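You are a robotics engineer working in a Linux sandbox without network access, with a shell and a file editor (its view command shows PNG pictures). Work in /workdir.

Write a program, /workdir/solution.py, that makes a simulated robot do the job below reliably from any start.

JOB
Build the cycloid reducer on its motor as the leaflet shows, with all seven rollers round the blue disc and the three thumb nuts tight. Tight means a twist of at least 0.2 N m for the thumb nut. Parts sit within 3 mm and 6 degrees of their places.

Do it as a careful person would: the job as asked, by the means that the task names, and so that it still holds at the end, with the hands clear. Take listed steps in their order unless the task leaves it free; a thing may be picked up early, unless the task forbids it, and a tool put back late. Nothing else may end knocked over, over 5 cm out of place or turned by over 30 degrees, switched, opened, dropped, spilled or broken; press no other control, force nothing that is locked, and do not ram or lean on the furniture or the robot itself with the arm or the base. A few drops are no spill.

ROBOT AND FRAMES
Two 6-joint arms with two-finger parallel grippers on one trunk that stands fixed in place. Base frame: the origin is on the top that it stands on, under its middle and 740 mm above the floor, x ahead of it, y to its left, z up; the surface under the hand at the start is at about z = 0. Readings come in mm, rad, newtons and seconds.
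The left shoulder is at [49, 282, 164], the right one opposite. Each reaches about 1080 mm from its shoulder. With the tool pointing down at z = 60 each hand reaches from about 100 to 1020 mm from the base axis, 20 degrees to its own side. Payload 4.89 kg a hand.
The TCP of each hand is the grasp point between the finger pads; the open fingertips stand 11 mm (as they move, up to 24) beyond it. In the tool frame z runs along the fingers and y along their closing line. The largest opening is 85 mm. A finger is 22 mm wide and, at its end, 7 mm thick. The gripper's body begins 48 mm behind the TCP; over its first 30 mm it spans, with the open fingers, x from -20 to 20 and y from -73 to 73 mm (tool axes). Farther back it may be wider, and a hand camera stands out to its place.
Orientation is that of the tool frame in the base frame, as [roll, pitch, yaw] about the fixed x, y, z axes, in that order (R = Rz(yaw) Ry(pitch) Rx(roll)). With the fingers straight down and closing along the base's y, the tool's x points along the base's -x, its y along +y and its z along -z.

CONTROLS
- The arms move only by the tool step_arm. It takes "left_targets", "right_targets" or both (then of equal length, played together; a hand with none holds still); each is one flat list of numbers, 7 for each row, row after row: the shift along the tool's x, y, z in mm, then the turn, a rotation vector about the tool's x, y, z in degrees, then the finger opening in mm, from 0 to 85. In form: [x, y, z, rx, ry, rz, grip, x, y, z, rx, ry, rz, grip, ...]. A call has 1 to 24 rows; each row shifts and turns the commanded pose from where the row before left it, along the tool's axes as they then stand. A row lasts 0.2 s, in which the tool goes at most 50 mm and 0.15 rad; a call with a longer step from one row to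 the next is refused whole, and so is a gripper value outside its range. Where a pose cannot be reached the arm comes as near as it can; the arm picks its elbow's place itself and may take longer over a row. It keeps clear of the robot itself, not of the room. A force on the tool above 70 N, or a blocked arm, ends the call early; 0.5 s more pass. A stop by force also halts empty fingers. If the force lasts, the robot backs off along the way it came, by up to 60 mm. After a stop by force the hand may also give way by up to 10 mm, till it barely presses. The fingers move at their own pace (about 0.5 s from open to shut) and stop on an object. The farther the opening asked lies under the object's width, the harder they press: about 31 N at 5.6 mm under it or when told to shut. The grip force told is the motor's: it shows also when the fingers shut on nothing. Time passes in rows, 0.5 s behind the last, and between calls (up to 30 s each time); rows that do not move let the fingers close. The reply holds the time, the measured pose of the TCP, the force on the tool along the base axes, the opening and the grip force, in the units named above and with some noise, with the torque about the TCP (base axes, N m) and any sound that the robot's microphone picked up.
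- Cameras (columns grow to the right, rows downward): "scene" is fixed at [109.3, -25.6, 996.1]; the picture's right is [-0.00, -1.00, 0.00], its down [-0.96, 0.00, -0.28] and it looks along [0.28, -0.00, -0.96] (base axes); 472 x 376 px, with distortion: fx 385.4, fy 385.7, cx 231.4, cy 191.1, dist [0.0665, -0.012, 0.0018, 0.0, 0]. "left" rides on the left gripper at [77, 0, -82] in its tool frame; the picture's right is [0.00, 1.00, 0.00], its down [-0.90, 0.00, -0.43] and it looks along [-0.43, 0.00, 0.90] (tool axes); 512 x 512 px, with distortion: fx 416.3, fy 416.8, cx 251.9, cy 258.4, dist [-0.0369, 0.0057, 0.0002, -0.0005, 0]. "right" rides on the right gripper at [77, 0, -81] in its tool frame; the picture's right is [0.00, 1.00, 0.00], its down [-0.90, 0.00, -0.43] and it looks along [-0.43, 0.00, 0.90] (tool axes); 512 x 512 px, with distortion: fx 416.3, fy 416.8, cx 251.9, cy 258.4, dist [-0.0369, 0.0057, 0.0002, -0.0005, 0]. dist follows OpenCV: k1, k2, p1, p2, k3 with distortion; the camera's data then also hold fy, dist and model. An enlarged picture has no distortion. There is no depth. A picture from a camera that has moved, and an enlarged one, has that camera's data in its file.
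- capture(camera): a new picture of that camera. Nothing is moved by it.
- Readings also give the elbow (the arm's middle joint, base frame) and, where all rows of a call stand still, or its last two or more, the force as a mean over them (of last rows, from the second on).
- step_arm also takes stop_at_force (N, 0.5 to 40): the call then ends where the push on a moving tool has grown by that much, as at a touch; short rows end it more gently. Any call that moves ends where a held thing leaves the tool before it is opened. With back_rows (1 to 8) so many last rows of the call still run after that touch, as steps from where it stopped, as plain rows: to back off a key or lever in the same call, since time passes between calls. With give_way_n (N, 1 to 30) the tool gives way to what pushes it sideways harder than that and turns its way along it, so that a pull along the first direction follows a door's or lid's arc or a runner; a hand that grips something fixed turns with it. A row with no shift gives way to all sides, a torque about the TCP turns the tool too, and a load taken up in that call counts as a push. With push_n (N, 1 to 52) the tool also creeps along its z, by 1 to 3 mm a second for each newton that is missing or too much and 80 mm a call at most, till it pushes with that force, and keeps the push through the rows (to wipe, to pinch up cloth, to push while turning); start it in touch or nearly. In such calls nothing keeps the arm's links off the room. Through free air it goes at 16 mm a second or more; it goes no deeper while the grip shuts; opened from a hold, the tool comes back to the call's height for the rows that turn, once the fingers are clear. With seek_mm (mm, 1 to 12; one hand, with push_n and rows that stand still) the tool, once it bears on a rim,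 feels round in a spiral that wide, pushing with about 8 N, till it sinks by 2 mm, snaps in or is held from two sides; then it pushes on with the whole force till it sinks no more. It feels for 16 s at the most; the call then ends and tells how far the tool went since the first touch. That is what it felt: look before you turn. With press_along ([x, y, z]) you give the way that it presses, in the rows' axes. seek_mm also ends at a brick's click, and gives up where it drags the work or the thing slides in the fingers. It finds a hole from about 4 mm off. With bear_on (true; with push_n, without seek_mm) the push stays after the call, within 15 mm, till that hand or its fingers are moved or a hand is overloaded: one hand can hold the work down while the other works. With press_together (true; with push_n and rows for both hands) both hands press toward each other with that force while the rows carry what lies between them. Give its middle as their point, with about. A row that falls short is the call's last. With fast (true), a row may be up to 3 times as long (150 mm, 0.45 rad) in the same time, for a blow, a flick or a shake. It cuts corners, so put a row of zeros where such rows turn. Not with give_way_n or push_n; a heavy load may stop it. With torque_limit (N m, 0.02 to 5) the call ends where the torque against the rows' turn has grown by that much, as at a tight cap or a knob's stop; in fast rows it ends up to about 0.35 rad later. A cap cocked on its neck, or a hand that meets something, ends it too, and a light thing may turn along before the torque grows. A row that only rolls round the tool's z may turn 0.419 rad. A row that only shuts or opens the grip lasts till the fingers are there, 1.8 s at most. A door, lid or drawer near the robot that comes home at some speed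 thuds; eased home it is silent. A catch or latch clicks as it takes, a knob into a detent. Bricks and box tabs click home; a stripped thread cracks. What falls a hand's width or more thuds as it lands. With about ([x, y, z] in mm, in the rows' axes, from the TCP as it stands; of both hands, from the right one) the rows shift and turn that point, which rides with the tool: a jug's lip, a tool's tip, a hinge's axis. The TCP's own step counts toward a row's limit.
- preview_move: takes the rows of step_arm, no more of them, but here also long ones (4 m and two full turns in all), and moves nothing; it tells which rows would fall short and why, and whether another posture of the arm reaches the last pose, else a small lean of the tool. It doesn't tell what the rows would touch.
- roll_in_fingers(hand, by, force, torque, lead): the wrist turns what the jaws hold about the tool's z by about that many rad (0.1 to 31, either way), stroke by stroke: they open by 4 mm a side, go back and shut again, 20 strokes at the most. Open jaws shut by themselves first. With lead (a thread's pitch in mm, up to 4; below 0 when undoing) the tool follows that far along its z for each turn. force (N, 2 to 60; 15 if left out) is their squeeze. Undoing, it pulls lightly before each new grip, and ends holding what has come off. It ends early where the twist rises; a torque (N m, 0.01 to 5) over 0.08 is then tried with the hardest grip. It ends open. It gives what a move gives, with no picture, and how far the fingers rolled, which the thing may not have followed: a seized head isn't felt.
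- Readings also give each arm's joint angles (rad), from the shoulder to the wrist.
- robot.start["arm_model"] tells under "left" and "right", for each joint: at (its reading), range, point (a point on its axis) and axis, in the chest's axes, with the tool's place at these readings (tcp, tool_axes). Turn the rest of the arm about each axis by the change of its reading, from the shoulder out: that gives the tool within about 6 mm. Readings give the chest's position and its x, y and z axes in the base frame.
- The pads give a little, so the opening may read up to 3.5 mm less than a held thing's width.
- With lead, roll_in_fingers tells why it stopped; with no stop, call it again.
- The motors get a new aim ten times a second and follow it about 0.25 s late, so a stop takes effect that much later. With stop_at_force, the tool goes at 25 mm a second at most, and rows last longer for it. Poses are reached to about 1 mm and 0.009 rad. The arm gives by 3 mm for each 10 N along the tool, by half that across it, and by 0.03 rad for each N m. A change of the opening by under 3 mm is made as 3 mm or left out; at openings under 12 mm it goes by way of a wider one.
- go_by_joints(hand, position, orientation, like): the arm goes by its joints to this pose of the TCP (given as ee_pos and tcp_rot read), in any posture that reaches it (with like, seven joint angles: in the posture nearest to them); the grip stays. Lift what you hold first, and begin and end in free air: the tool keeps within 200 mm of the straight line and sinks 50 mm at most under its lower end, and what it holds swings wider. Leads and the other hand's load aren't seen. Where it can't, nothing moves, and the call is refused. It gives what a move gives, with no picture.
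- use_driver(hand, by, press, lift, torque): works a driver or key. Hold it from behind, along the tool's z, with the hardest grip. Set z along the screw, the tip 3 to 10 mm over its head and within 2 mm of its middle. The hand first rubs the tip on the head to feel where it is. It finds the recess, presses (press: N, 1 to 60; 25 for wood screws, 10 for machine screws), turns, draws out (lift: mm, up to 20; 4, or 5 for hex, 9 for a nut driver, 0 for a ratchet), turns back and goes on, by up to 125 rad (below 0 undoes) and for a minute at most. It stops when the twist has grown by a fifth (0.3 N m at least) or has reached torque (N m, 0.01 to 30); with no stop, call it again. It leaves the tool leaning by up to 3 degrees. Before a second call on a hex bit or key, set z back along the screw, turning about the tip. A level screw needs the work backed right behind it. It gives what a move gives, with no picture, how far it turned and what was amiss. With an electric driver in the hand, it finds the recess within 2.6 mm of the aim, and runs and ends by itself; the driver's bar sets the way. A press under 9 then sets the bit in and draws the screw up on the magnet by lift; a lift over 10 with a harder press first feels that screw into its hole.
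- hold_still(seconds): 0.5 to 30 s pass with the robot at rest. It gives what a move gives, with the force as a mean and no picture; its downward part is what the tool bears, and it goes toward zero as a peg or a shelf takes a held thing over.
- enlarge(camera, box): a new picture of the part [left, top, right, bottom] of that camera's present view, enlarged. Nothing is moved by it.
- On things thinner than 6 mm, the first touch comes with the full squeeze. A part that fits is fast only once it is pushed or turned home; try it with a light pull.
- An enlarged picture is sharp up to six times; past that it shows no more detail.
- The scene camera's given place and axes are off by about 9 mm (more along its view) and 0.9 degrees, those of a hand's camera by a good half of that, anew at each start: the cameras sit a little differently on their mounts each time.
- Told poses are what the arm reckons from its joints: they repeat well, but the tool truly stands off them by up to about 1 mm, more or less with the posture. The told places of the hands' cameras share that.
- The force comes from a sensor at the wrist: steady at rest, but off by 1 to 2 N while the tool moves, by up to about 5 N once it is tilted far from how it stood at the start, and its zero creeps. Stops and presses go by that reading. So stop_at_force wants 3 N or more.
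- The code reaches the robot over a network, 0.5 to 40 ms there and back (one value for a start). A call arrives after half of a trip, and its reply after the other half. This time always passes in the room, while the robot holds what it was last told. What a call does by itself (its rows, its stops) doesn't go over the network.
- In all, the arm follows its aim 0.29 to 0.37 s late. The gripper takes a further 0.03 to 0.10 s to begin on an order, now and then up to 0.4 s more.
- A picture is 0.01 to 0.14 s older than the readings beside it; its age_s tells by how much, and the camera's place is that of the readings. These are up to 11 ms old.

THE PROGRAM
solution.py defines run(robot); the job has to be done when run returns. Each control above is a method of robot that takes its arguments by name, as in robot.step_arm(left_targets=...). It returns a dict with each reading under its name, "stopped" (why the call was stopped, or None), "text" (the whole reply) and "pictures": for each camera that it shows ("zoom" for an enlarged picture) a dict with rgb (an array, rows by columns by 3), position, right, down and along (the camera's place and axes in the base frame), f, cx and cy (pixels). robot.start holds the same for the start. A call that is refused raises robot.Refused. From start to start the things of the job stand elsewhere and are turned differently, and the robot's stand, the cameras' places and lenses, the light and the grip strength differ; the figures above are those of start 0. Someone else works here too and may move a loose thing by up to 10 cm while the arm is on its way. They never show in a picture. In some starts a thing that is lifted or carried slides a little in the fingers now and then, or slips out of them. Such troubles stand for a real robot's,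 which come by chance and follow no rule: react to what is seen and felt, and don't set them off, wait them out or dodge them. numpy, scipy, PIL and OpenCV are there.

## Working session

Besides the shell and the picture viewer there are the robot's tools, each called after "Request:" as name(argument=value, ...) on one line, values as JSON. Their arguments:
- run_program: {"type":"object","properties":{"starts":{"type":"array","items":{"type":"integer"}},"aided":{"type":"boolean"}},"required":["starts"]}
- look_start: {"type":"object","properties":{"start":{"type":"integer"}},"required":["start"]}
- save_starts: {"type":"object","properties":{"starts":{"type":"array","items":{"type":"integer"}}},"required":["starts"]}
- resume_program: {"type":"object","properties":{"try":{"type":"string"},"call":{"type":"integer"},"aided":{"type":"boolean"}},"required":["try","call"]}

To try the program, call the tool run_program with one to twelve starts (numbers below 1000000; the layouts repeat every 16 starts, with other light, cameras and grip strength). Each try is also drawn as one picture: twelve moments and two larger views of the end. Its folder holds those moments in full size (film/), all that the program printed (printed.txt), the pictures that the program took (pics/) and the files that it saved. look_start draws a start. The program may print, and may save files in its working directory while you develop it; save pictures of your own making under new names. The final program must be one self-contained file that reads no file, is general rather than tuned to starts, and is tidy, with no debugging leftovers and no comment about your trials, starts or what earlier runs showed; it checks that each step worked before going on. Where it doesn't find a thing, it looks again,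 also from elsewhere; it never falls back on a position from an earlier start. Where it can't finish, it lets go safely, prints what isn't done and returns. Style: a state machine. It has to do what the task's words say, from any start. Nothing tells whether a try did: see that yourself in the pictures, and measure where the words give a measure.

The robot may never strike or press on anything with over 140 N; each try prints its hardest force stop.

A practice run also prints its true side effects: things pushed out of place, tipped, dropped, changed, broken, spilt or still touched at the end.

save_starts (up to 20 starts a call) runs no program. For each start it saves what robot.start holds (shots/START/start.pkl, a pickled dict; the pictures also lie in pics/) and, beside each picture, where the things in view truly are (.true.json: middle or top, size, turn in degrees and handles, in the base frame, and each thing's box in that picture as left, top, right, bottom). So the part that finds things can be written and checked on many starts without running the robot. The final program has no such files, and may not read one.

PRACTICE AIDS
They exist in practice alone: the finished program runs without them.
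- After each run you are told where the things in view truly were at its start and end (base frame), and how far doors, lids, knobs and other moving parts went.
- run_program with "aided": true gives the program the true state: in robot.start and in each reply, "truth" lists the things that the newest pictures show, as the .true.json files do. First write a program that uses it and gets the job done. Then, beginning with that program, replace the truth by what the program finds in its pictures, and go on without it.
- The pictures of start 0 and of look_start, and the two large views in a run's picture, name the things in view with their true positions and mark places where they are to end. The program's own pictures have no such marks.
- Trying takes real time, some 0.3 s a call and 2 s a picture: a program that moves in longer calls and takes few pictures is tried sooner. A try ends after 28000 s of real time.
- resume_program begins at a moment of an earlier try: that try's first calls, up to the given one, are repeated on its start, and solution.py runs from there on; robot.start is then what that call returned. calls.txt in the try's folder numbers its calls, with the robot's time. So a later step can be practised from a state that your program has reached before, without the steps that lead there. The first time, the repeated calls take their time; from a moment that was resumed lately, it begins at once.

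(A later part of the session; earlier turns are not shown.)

Request:
run_program(starts=[22,26,4,30,27,28,29,31,16,17,18,24])

```text
start 22: the program ran to its end; ended at 1040 s after 478 calls; force stops 0; side effects: none; picture: runs/020_start22/film.png
truly, at the start (base frame, mm): reducer housing middle [381.0, -35.0, 46.0], turned 115.0 degrees; eccentric cam middle [429.0, -300.0, 6.0], turned 89.0 degrees; cam bearing middle [225.0, -289.0, 6.0], turned 51.0 degrees; lobed disc middle [110.0, -49.0, 5.0], turned -143.0 degrees; steel roller middle [181.0, 297.0, 15.0], turned -147.0 degrees; output flange middle [289.0, -236.0, 20.0], turned 14.0 degrees; reducer cover middle [410.0, 195.0, 8.0], turned 121.0 degrees; output bearing middle [254.0, -29.0, 6.0], turned 10.0 degrees; thumb nut middle [105.0, 30.0, 7.0], turned 48.0 degrees; thumb nut middle [479.0, -336.0, 7.0], turned -13.0 degrees; thumb nut middle [428.0, -160.0, 7.0], turned 167.0 degrees; reducer leaflet middle [617.0, -46.0, 133.0], turned -92.0 degrees; relay middle [330.0, 453.0, 24.0], turned 0.0 degrees; roller holder middle [233.0, 150.0, 7.0], turned -90.0 degrees
truly, at the end (base frame, mm): reducer housing middle [380.0, -34.0, 46.0], turned 115.0 degrees; output flange middle [384.0, -32.0, 80.0], turned 55.0 degrees; reducer cover middle [371.0, -38.0, 86.0], turned 115.0 degrees; output bearing middle [384.0, -32.0, 90.0], turned 21.0 degrees; thumb nut middle [434.0, -66.0, 91.0], turned -39.0 degrees; thumb nut middle [390.0, 28.0, 91.0], turned -8.0 degrees; thumb nut middle [330.0, -57.0, 91.0], turned 138.0 degrees; reducer leaflet middle [617.0, -46.0, 133.0], turned -92.0 degrees; roller holder middle [233.0, 150.0, 7.0], turned -90.0 degrees
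The reducer is built.

start 26: the program ran to its end; ended at 1450 s after 638 calls; force stops 0; side effects: none; picture: runs/020_start26/film.png
truly, at the start (base frame, mm): reducer housing middle [283.0, -23.0, 46.0], turned -93.0 degrees; eccentric cam middle [308.0, -238.0, 6.0], turned -57.0 degrees; cam bearing middle [462.0, -116.0, 6.0], turned -118.0 degrees; lobed disc middle [161.0, -207.0, 5.0], turned 108.0 degrees; steel roller middle [283.0, 316.0, 15.0], turned 145.0 degrees; steel roller middle [171.0, 188.0, 15.0], turned -60.0 degrees; steel roller middle [431.0, 41.0, 15.0], turned -61.0 degrees; steel roller middle [385.0, 291.0, 15.0], turned 174.0 degrees; steel roller middle [385.0, 34.0, 15.0], turned -159.0 degrees; output flange middle [406.0, -212.0, 20.0], turned 113.0 degrees; reducer cover middle [407.0, 160.0, 8.0], turned 3.0 degrees; output bearing middle [282.0, -141.0, 6.0], turned 63.0 degrees; thumb nut middle [349.0, -125.0, 7.0], turned 130.0 degrees; thumb nut middle [415.0, -16.0, 7.0], turned -44.0 degrees; reducer leaflet middle [597.0, 30.0, 133.0], turned -90.0 degrees; roller holder middle [233.0, 200.0, 7.0], turned -90.0 degrees
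truly, at the end (base frame, mm): reducer housing middle [282.0, -24.0, 46.0], turned -93.0 degrees; steel roller middle [245.0, -15.0, 63.0], turned -79.0 degrees; output flange middle [277.0, -24.0, 80.0], turned 148.0 degrees; reducer cover middle [271.0, -11.0, 87.0], turned 27.0 degrees; output bearing middle [277.0, -24.0, 91.0], turned 148.0 degrees; thumb nut middle [250.0, 30.0, 91.0], turned -72.0 degrees; thumb nut middle [244.0, -74.0, 92.0], turned 130.0 degrees; roller holder middle [233.0, 200.0, 7.0], turned -90.0 degrees; reducer leaflet middle [597.0, 30.0, 133.0], turned -90.0 degrees
#97/0 approach: the eccentric cam is not where it was
#353/9 align: the roller has slid in the fingers
#440/12 pick: the fingers do not hold the output bearing well
#559/15 put_down: stopped in row 9 (right hand): the held thing left the tool; the commanded pose is now the measured one
#635/15 tighten: the nut does not get tight
Not done: thumb nut

start 4: the program ran to its end; ended at 1211 s after 651 calls; force stops 0; side effects: none; picture: runs/020_start4/film.png
truly, at the start (base frame, mm): reducer housing middle [292.0, -9.0, 46.0], turned -88.0 degrees; cam bearing middle [293.0, -128.0, 6.0], turned -68.0 degrees; lobed disc middle [331.0, -348.0, 5.0], turned 21.0 degrees; steel roller middle [428.0, 98.0, 15.0], turned 121.0 degrees; steel roller middle [394.0, 94.0, 15.0], turned 121.0 degrees; output flange middle [428.0, -55.0, 20.0], turned 25.0 degrees; reducer cover middle [405.0, 286.0, 8.0], turned 23.0 degrees; output bearing middle [319.0, -259.0, 6.0], turned 169.0 degrees; thumb nut middle [191.0, -71.0, 7.0], turned -100.0 degrees; thumb nut middle [246.0, -113.0, 7.0], turned -167.0 degrees; thumb nut middle [178.0, -256.0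, 7.0], turned -34.0 degrees; reducer leaflet middle [612.0, -16.0, 133.0], turned -91.0 degrees; relay middle [330.0, 453.0, 24.0], turned 0.0 degrees; terminal block middle [273.0, 453.0, 20.0], turned -90.0 degrees; relay middle [330.0, 517.0, 24.0], turned -90.0 degrees; roller holder middle [233.0, 150.0, 7.0], turned -90.0 degrees
truly, at the end (base frame, mm): reducer housing middle [292.0, -9.0, 46.0], turned -88.0 degrees; steel roller middle [261.0, -31.0, 63.0], turned 98.0 degrees; steel roller middle [271.0, 19.0, 63.0], turned -177.0 degrees; output flange middle [286.0, -10.0, 80.0], turned 32.0 degrees; reducer cover middle [279.0, 3.0, 86.0], turned 32.0 degrees; output bearing middle [286.0, -10.0, 90.0], turned -144.0 degrees; thumb nut middle [254.0, 41.0, 91.0], turned -123.0 degrees; thumb nut middle [258.0, -63.0, 91.0], turned -47.0 degrees; roller holder middle [233.0, 150.0, 7.0], turned -90.0 degrees; reducer leaflet middle [612.0, -16.0, 133.0], turned -91.0 degrees
#129/1 carry: stopped in row 5 (right hand): the held thing left the tool; the commanded pose is now the measured one
#156/1 carry: stopped in row 9 (right hand): the held thing left the tool; the commanded pose is now the measured one
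#313/6 carry: stopped in row 4 (right hand): the held thing left the tool; the commanded pose is now the measured one
#468/11 carry: stopped in row 7 (left hand): the held thing left the tool; the commanded pose is now the measured one
#609/15 carry: stopped in row 9 (left hand): the held thing left the tool; the commanded pose is now the measured one
The reducer is built.

start 30: the program ran to its end; ended at 1286 s after 695 calls; force stops 0; side effects: none; picture: runs/020_start30/film.png
truly, at the start (base frame, mm): reducer housing middle [190.0, 61.0, 46.0], turned 13.0 degrees; cam bearing middle [138.0, -205.0, 6.0], turned 58.0 degrees; lobed disc middle [438.0, -120.0, 5.0], turned 146.0 degrees; steel roller middle [417.0, 74.0, 15.0], turned 71.0 degrees; output flange middle [398.0, -274.0, 20.0], turned -158.0 degrees; reducer cover middle [360.0, 285.0, 8.0], turned 0.0 degrees; output bearing middle [66.0, -73.0, 6.0], turned 67.0 degrees; thumb nut middle [318.0, -239.0, 7.0], turned -20.0 degrees; thumb nut middle [365.0, -72.0, 7.0], turned -165.0 degrees; thumb nut middle [337.0, 55.0, 7.0], turned -68.0 degrees; reducer leaflet middle [598.0, 64.0, 133.0], turned -89.0 degrees
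truly, at the end (base frame, mm): reducer housing middle [187.0, 63.0, 46.0], turned 12.0 degrees; output flange middle [189.0, 58.0, 80.0], turned -107.0 degrees; reducer cover middle [203.0, 54.0, 86.0], turned -108.0 degrees; output bearing middle [189.0, 58.0, 90.0], turned 125.0 degrees; thumb nut middle [246.0, 39.0, 91.0], turned -9.0 degrees; thumb nut middle [176.0, 116.0, 91.0], turned 164.0 degrees; thumb nut middle [144.0, 17.0, 91.0], turned -138.0 degrees; roller holder middle [233.0, 250.0, 7.0], turned -90.0 degrees
#259/7 carry: stopped in row 5 (left hand): the held thing left the tool; the commanded pose is now the measured one
#321/8 put_down: stopped in row 18 (left hand): the held thing left the tool; the commanded pose is now the measured one
#367/8 align: the roller has slid in the fingers
#387/8 carry: stopped in row 8 (left hand): the held thing left the tool; the commanded pose is now the measured one
#544/12 carry: stopped in row 8 (left hand): the held thing left the tool; the commanded pose is now the measured one
#620/14 carry: stopped in row 7 (left hand): the held thing left the tool; the commanded pose is now the measured one
The reducer is built.

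start 27: the program ran to its end; ended at 1146 s after 556 calls; force stops 0; side effects: none; picture: runs/020_start27/film.png
truly, at the start (base frame, mm): reducer housing middle [324.0, -16.0, 46.0], turned 160.0 degrees; eccentric cam middle [211.0, -156.0, 6.0], turned 139.0 degrees; cam bearing middle [348.0, -341.0, 6.0], turned -138.0 degrees; lobed disc middle [137.0, -13.0, 5.0], turned -59.0 degrees; steel roller middle [475.0, 221.0, 15.0], turned 154.0 degrees; steel roller middle [431.0, -82.0, 15.0], turned 58.0 degrees; steel roller middle [92.0, 159.0, 15.0], turned 66.0 degrees; steel roller middle [293.0, 298.0, 15.0], turned -96.0 degrees; output flange middle [350.0, -239.0, 20.0], turned 51.0 degrees; reducer cover middle [358.0, 206.0, 8.0], turned 97.0 degrees; output bearing middle [269.0, -191.0, 6.0], turned -6.0 degrees; thumb nut middle [330.0, 104.0, 7.0], turned 114.0 degrees; thumb nut middle [422.0, -322.0, 7.0], turned 81.0 degrees; thumb nut middle [102.0, -221.0, 7.0], turned -58.0 degrees; reducer leaflet middle [615.0, -12.0, 133.0], turned -87.0 degrees
truly, at the end (base frame, mm): reducer housing middle [323.0, -17.0, 46.0], turned 159.0 degrees; steel roller middle [294.0, 0.0, 63.0], turned -89.0 degrees; output flange middle [325.0, -12.0, 80.0], turned 99.0 degrees; reducer cover middle [315.0, 0.0, 86.0], turned 39.0 degrees; output bearing middle [325.0, -12.0, 90.0], turned 18.0 degrees; thumb nut middle [303.0, -68.0, 91.0], turned 83.0 degrees; thumb nut middle [287.0, 35.0, 91.0], turned -41.0 degrees; roller holder middle [233.0, 150.0, 7.0], turned -90.0 degrees; reducer leaflet middle [615.0, -12.0, 133.0], turned -87.0 degrees
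#126/1 align: the cam bearing has slid in the fingers
#322/9 carry: stopped in row 12 (left hand): the held thing left the tool; the commanded pose is now the measured one
#480/14 approach: the thumb nut is not where it was
The reducer is built.

start 28: the program ran to its end; ended at 1060 s after 551 calls; force stops 0; side effects: none; picture: runs/020_start28/film.png
truly, at the start (base frame, mm): reducer housing middle [352.0, -40.0, 46.0], turned -179.0 degrees; cam bearing middle [300.0, -385.0, 6.0], turned 168.0 degrees; lobed disc middle [191.0, -65.0, 5.0], turned -101.0 degrees; steel roller middle [112.0, -12.0, 15.0], turned -4.0 degrees; steel roller middle [264.0, -81.0, 15.0], turned -98.0 degrees; steel roller middle [74.0, 129.0, 15.0], turned -133.0 degrees; steel roller middle [76.0, -161.0, 15.0], turned 10.0 degrees; steel roller middle [130.0, -148.0, 15.0], turned -141.0 degrees; steel roller middle [426.0, 82.0, 15.0], turned -35.0 degrees; steel roller middle [208.0, -4.0, 15.0], turned -119.0 degrees; output flange middle [302.0, -199.0, 20.0], turned -76.0 degrees; reducer cover middle [333.0, 258.0, 8.0], turned 155.0 degrees; output bearing middle [440.0, -311.0, 6.0], turned 2.0 degrees; thumb nut middle [450.0, -451.0, 7.0], turned -144.0 degrees; thumb nut middle [294.0, -276.0, 7.0], turned -147.0 degrees; thumb nut middle [77.0, -305.0, 7.0], turned -82.0 degrees
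truly, at the end (base frame, mm): reducer housing middle [350.0, -41.0, 46.0], turned -179.0 degrees; steel roller middle [329.0, -10.0, 63.0], turned -79.0 degrees; output flange middle [350.0, -36.0, 80.0], turned -58.0 degrees; reducer cover middle [350.0, -50.0, 86.0], turned -179.0 degrees; output bearing middle [350.0, -36.0, 90.0], turned 32.0 degrees; thumb nut middle [401.0, -5.0, 91.0], turned -116.0 degrees; thumb nut middle [351.0, -96.0, 91.0], turned -147.0 degrees; thumb nut middle [298.0, -6.0, 91.0], turned -175.0 degrees; reducer leaflet middle [580.0, -61.0, 133.0], turned -89.0 degrees; roller holder middle [233.0, 100.0, 7.0], turned -90.0 degrees
The reducer is built.

start 29: the program ran to its end; ended at 1013 s after 471 calls; force stops 0; side effects: none; picture: runs/020_start29/film.png
truly, at the start (base frame, mm): reducer housing middle [293.0, 80.0, 46.0], turned -90.0 degrees; eccentric cam middle [431.0, -95.0, 6.0], turned -166.0 degrees; cam bearing middle [465.0, 45.0, 6.0], turned -4.0 degrees; lobed disc middle [397.0, -33.0, 5.0], turned 173.0 degrees; steel roller middle [137.0, 249.0, 15.0], turned 44.0 degrees; steel roller middle [193.0, 126.0, 15.0], turned -176.0 degrees; steel roller middle [435.0, 200.0, 15.0], turned 165.0 degrees; steel roller middle [141.0, 193.0, 15.0], turned 113.0 degrees; steel roller middle [356.0, 218.0, 15.0], turned -141.0 degrees; steel roller middle [387.0, 156.0, 15.0], turned -1.0 degrees; output flange middle [129.0, -177.0, 20.0], turned 146.0 degrees; reducer cover middle [379.0, 348.0, 8.0], turned 97.0 degrees; output bearing middle [368.0, -198.0, 6.0], turned 178.0 degrees; thumb nut middle [317.0, -166.0, 7.0], turned 73.0 degrees; thumb nut middle [277.0, -45.0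, 7.0], turned 125.0 degrees; thumb nut middle [162.0, 75.0, 7.0], turned -1.0 degrees
truly, at the end (base frame, mm): reducer housing middle [292.0, 81.0, 46.0], turned -90.0 degrees; output flange middle [286.0, 81.0, 80.0], turned 150.0 degrees; reducer cover middle [280.0, 94.0, 86.0], turned 30.0 degrees; output bearing middle [287.0, 81.0, 90.0], turned -166.0 degrees; thumb nut middle [256.0, 133.0, 91.0], turned 72.0 degrees; thumb nut middle [257.0, 29.0, 91.0], turned 91.0 degrees; roller holder middle [233.0, 250.0, 7.0], turned -90.0 degrees; reducer leaflet middle [603.0, 63.0, 133.0], turned -88.0 degrees
The reducer is built.

start 31: the program ran to its end; ended at 1045 s after 505 calls; force stops 0; side effects: none; picture: runs/020_start31/film.png
truly, at the start (base frame, mm): reducer housing middle [312.0, -67.0, 46.0], turned -93.0 degrees; cam bearing middle [149.0, -97.0, 6.0], turned -47.0 degrees; lobed disc middle [311.0, -238.0, 5.0], turned -92.0 degrees; steel roller middle [410.0, -36.0, 15.0], turned 21.0 degrees; output flange middle [402.0, -374.0, 20.0], turned -58.0 degrees; reducer cover middle [398.0, 226.0, 8.0], turned -25.0 degrees; output bearing middle [390.0, -295.0, 6.0], turned 82.0 degrees; thumb nut middle [380.0, -470.0, 7.0], turned -64.0 degrees; thumb nut middle [452.0, -77.0, 7.0], turned -79.0 degrees; thumb nut middle [444.0, -215.0, 7.0], turned 157.0 degrees; reducer leaflet middle [596.0, -63.0, 133.0], turned -91.0 degrees
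truly, at the end (base frame, mm): reducer housing middle [311.0, -68.0, 46.0], turned -93.0 degrees; steel roller middle [274.0, -59.0, 63.0], turned 3.0 degrees; output flange middle [306.0, -68.0, 80.0], turned -33.0 degrees; reducer cover middle [321.0, -69.0, 86.0], turned -93.0 degrees; output bearing middle [306.0, -68.0, 90.0], turned 123.0 degrees; thumb nut middle [273.0, -118.0, 91.0], turned -32.0 degrees; thumb nut middle [278.0, -14.0, 91.0], turned -108.0 degrees; thumb nut middle [366.0, -71.0, 91.0], turned 144.0 degrees; roller holder middle [233.0, 100.0, 7.0], turned -90.0 degrees; reducer leaflet middle [596.0, -63.0, 133.0], turned -91.0 degrees
#214/5 align: the roller has slid in the fingers
#298/8 align: the roller has slid in the fingers
The reducer is built.

start 16: the program ran to its end; ended at 1190 s after 530 calls; force stops 0; side effects: none; picture: runs/020_start16/film.png
truly, at the start (base frame, mm): reducer housing middle [301.0, -78.0, 46.0], turned 9.0 degrees; eccentric cam middle [92.0, -222.0, 6.0], turned -167.0 degrees; cam bearing middle [555.0, -180.0, 6.0], turned 137.0 degrees; lobed disc middle [403.0, -321.0, 5.0], turned 45.0 degrees; steel roller middle [143.0, 79.0, 15.0], turned 6.0 degrees; steel roller middle [438.0, 120.0, 15.0], turned 156.0 degrees; steel roller middle [220.0, 309.0, 15.0], turned 96.0 degrees; steel roller middle [262.0, 292.0, 15.0], turned 43.0 degrees; steel roller middle [400.0, 89.0, 15.0], turned 2.0 degrees; steel roller middle [434.0, 86.0, 15.0], turned 95.0 degrees; steel roller middle [385.0, 49.0, 15.0], turned -180.0 degrees; output flange middle [116.0, -118.0, 20.0], turned -6.0 degrees; reducer cover middle [392.0, 250.0, 8.0], turned 92.0 degrees; output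 bearing middle [297.0, -319.0, 6.0], turned 86.0 degrees; thumb nut middle [186.0, -129.0, 7.0], turned -178.0 degrees; thumb nut middle [351.0, -188.0, 7.0], turned -45.0 degrees
truly, at the end (base frame, mm): reducer housing middle [298.0, -77.0, 46.0], turned 10.0 degrees; steel roller middle [315.0, -53.0, 63.0], turned -164.0 degrees; steel roller middle [332.0, -76.0, 63.0], turned 77.0 degrees; steel roller middle [324.0, -104.0, 63.0], turned 24.0 degrees; steel roller middle [287.0, -52.0, 63.0], turned 135.0 degrees; steel roller middle [298.0, -115.0, 63.0], turned -169.0 degrees; output flange middle [300.0, -82.0, 80.0], turned -51.0 degrees; reducer cover middle [297.0, -68.0, 86.0], turned 10.0 degrees; output bearing middle [300.0, -82.0, 90.0], turned 141.0 degrees; thumb nut middle [254.0, -121.0, 91.0], turned 146.0 degrees; thumb nut middle [289.0, -23.0, 91.0], turned -105.0 degrees; thumb nut middle [356.0, -103.0, 91.0], turned -85.0 degrees; reducer leaflet middle [607.0, 73.0, 133.0], turned -92.0 degrees
#146/1 pick: the fingers do not hold the cam bearing well
The reducer is built.

start 17: the program ran to its end; ended at 1192 s after 463 calls; force stops 0; side effects: none; picture: runs/020_start17/film.png
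truly, at the start (base frame, mm): reducer housing middle [277.0, -114.0, 46.0], turned 165.0 degrees; eccentric cam middle [151.0, -212.0, 6.0], turned -63.0 degrees; cam bearing middle [299.0, -241.0, 6.0], turned -128.0 degrees; lobed disc middle [325.0, -398.0, 5.0], turned 108.0 degrees; steel roller middle [462.0, -65.0, 15.0], turned 141.0 degrees; steel roller middle [312.0, 106.0, 15.0], turned 127.0 degrees; steel roller middle [457.0, 24.0, 15.0], turned 141.0 degrees; steel roller middle [260.0, 262.0, 15.0], turned 161.0 degrees; steel roller middle [165.0, 154.0, 15.0], turned 60.0 degrees; steel roller middle [407.0, -100.0, 15.0], turned -136.0 degrees; steel roller middle [382.0, -16.0, 15.0], turned -156.0 degrees; output flange middle [26.0, -147.0, 20.0], turned 70.0 degrees; reducer cover middle [410.0, 157.0, 8.0], turned 104.0 degrees; output bearing middle [418.0, -282.0, 6.0], turned -74.0 degrees; thumb nut middle [433.0, -171.0, 7.0], turned 6.0 degrees; thumb nut middle [342.0, -311.0, 7.0], turned -177.0 degrees
truly, at the end (base frame, mm): reducer housing middle [275.0, -115.0, 46.0], turned 165.0 degrees; steel roller middle [263.0, -80.0, 63.0], turned -159.0 degrees; steel roller middle [250.0, -130.0, 63.0], turned 171.0 degrees; steel roller middle [275.0, -143.0, 63.0], turned -106.0 degrees; steel roller middle [292.0, -81.0, 63.0], turned -155.0 degrees; output flange middle [276.0, -110.0, 80.0], turned 45.0 degrees; reducer cover middle [267.0, -100.0, 86.0], turned 45.0 degrees; output bearing middle [277.0, -110.0, 90.0], turned -47.0 degrees; thumb nut middle [261.0, -168.0, 91.0], turned -1.0 degrees; thumb nut middle [334.0, -94.0, 91.0], turned -172.0 degrees; thumb nut middle [234.0, -68.0, 91.0], turned 173.0 degrees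; roller holder middle [233.0, 100.0, 7.0], turned -90.0 degrees; reducer leaflet middle [605.0, -108.0, 133.0], turned -91.0 degrees
The reducer is built.

start 18: the program ran to its end; ended at 1068 s after 495 calls; force stops 0; side effects: none; picture: runs/020_start18/film.png
truly, at the start (base frame, mm): reducer housing middle [249.0, 76.0, 46.0], turned -124.0 degrees; eccentric cam middle [309.0, -110.0, 6.0], turned -35.0 degrees; cam bearing middle [100.0, -288.0, 6.0], turned -43.0 degrees; lobed disc middle [340.0, -268.0, 5.0], turned 68.0 degrees; steel roller middle [2.0, 102.0, 15.0], turned 9.0 degrees; steel roller middle [129.0, -15.0, 15.0], turned -81.0 degrees; steel roller middle [311.0, 198.0, 15.0], turned 56.0 degrees; steel roller middle [172.0, -83.0, 15.0], turned 115.0 degrees; steel roller middle [107.0, 158.0, 15.0], turned 9.0 degrees; steel roller middle [120.0, 240.0, 15.0], turned -13.0 degrees; steel roller middle [251.0, 237.0, 15.0], turned -63.0 degrees; output flange middle [94.0, -136.0, 20.0], turned -120.0 degrees; reducer cover middle [319.0, 400.0, 8.0], turned -141.0 degrees; output bearing middle [411.0, -49.0, 6.0], turned 99.0 degrees; thumb nut middle [118.0, 31.0, 7.0], turned -159.0 degrees; thumb nut middle [409.0, 122.0, 7.0], turned -139.0 degrees
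truly, at the end (base frame, mm): reducer housing middle [247.0, 77.0, 46.0], turned -123.0 degrees; output flange middle [242.0, 80.0, 80.0], turned -63.0 degrees; reducer cover middle [229.0, 73.0, 86.0], turned 117.0 degrees; output bearing middle [242.0, 80.0, 90.0], turned 96.0 degrees; thumb nut middle [189.0, 53.0, 91.0], turned -121.0 degrees; thumb nut middle [246.0, 140.0, 91.0], turned -172.0 degrees; thumb nut middle [293.0, 48.0, 91.0], turned 145.0 degrees; roller holder middle [183.0, 250.0, 7.0], turned -90.0 degrees; reducer leaflet middle [563.0, 104.0, 133.0], turned -88.0 degrees
The reducer is built.

start 24: the program ran to its end; ended at 1237 s after 476 calls; force stops 0; side effects: none; picture: runs/020_start24/film.png
truly, at the start (base frame, mm): reducer housing middle [296.0, 46.0, 46.0], turned -88.0 degrees; eccentric cam middle [33.0, -199.0, 6.0], turned 64.0 degrees; cam bearing middle [195.0, -269.0, 6.0], turned 70.0 degrees; lobed disc middle [359.0, -108.0, 5.0], turned -14.0 degrees; steel roller middle [269.0, 370.0, 15.0], turned -61.0 degrees; steel roller middle [408.0, 140.0, 15.0], turned 145.0 degrees; steel roller middle [357.0, 148.0, 15.0], turned 73.0 degrees; output flange middle [318.0, -196.0, 20.0], turned -138.0 degrees; reducer cover middle [466.0, 340.0, 8.0], turned -5.0 degrees; output bearing middle [160.0, -160.0, 6.0], turned 12.0 degrees; thumb nut middle [310.0, 285.0, 7.0], turned -179.0 degrees; thumb nut middle [426.0, -259.0, 7.0], turned 53.0 degrees; thumb nut middle [439.0, -50.0, 7.0], turned -17.0 degrees; reducer leaflet middle [583.0, -36.0, 133.0], turned -90.0 degrees
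truly, at the end (base frame, mm): reducer housing middle [296.0, 46.0, 46.0], turned -89.0 degrees; output flange middle [290.0, 45.0, 80.0], turned -149.0 degrees; reducer cover middle [305.0, 46.0, 86.0], turned -88.0 degrees; output bearing middle [290.0, 46.0, 90.0], turned 29.0 degrees; thumb nut middle [350.0, 47.0, 91.0], turned 125.0 degrees; thumb nut middle [261.0, -7.0, 91.0], turned 76.0 degrees; thumb nut middle [259.0, 97.0, 91.0], turned -33.0 degrees; roller holder middle [233.0, 200.0, 7.0], turned -90.0 degrees; reducer leaflet middle [583.0, -36.0, 133.0], turned -90.0 degrees
The reducer is built.
```

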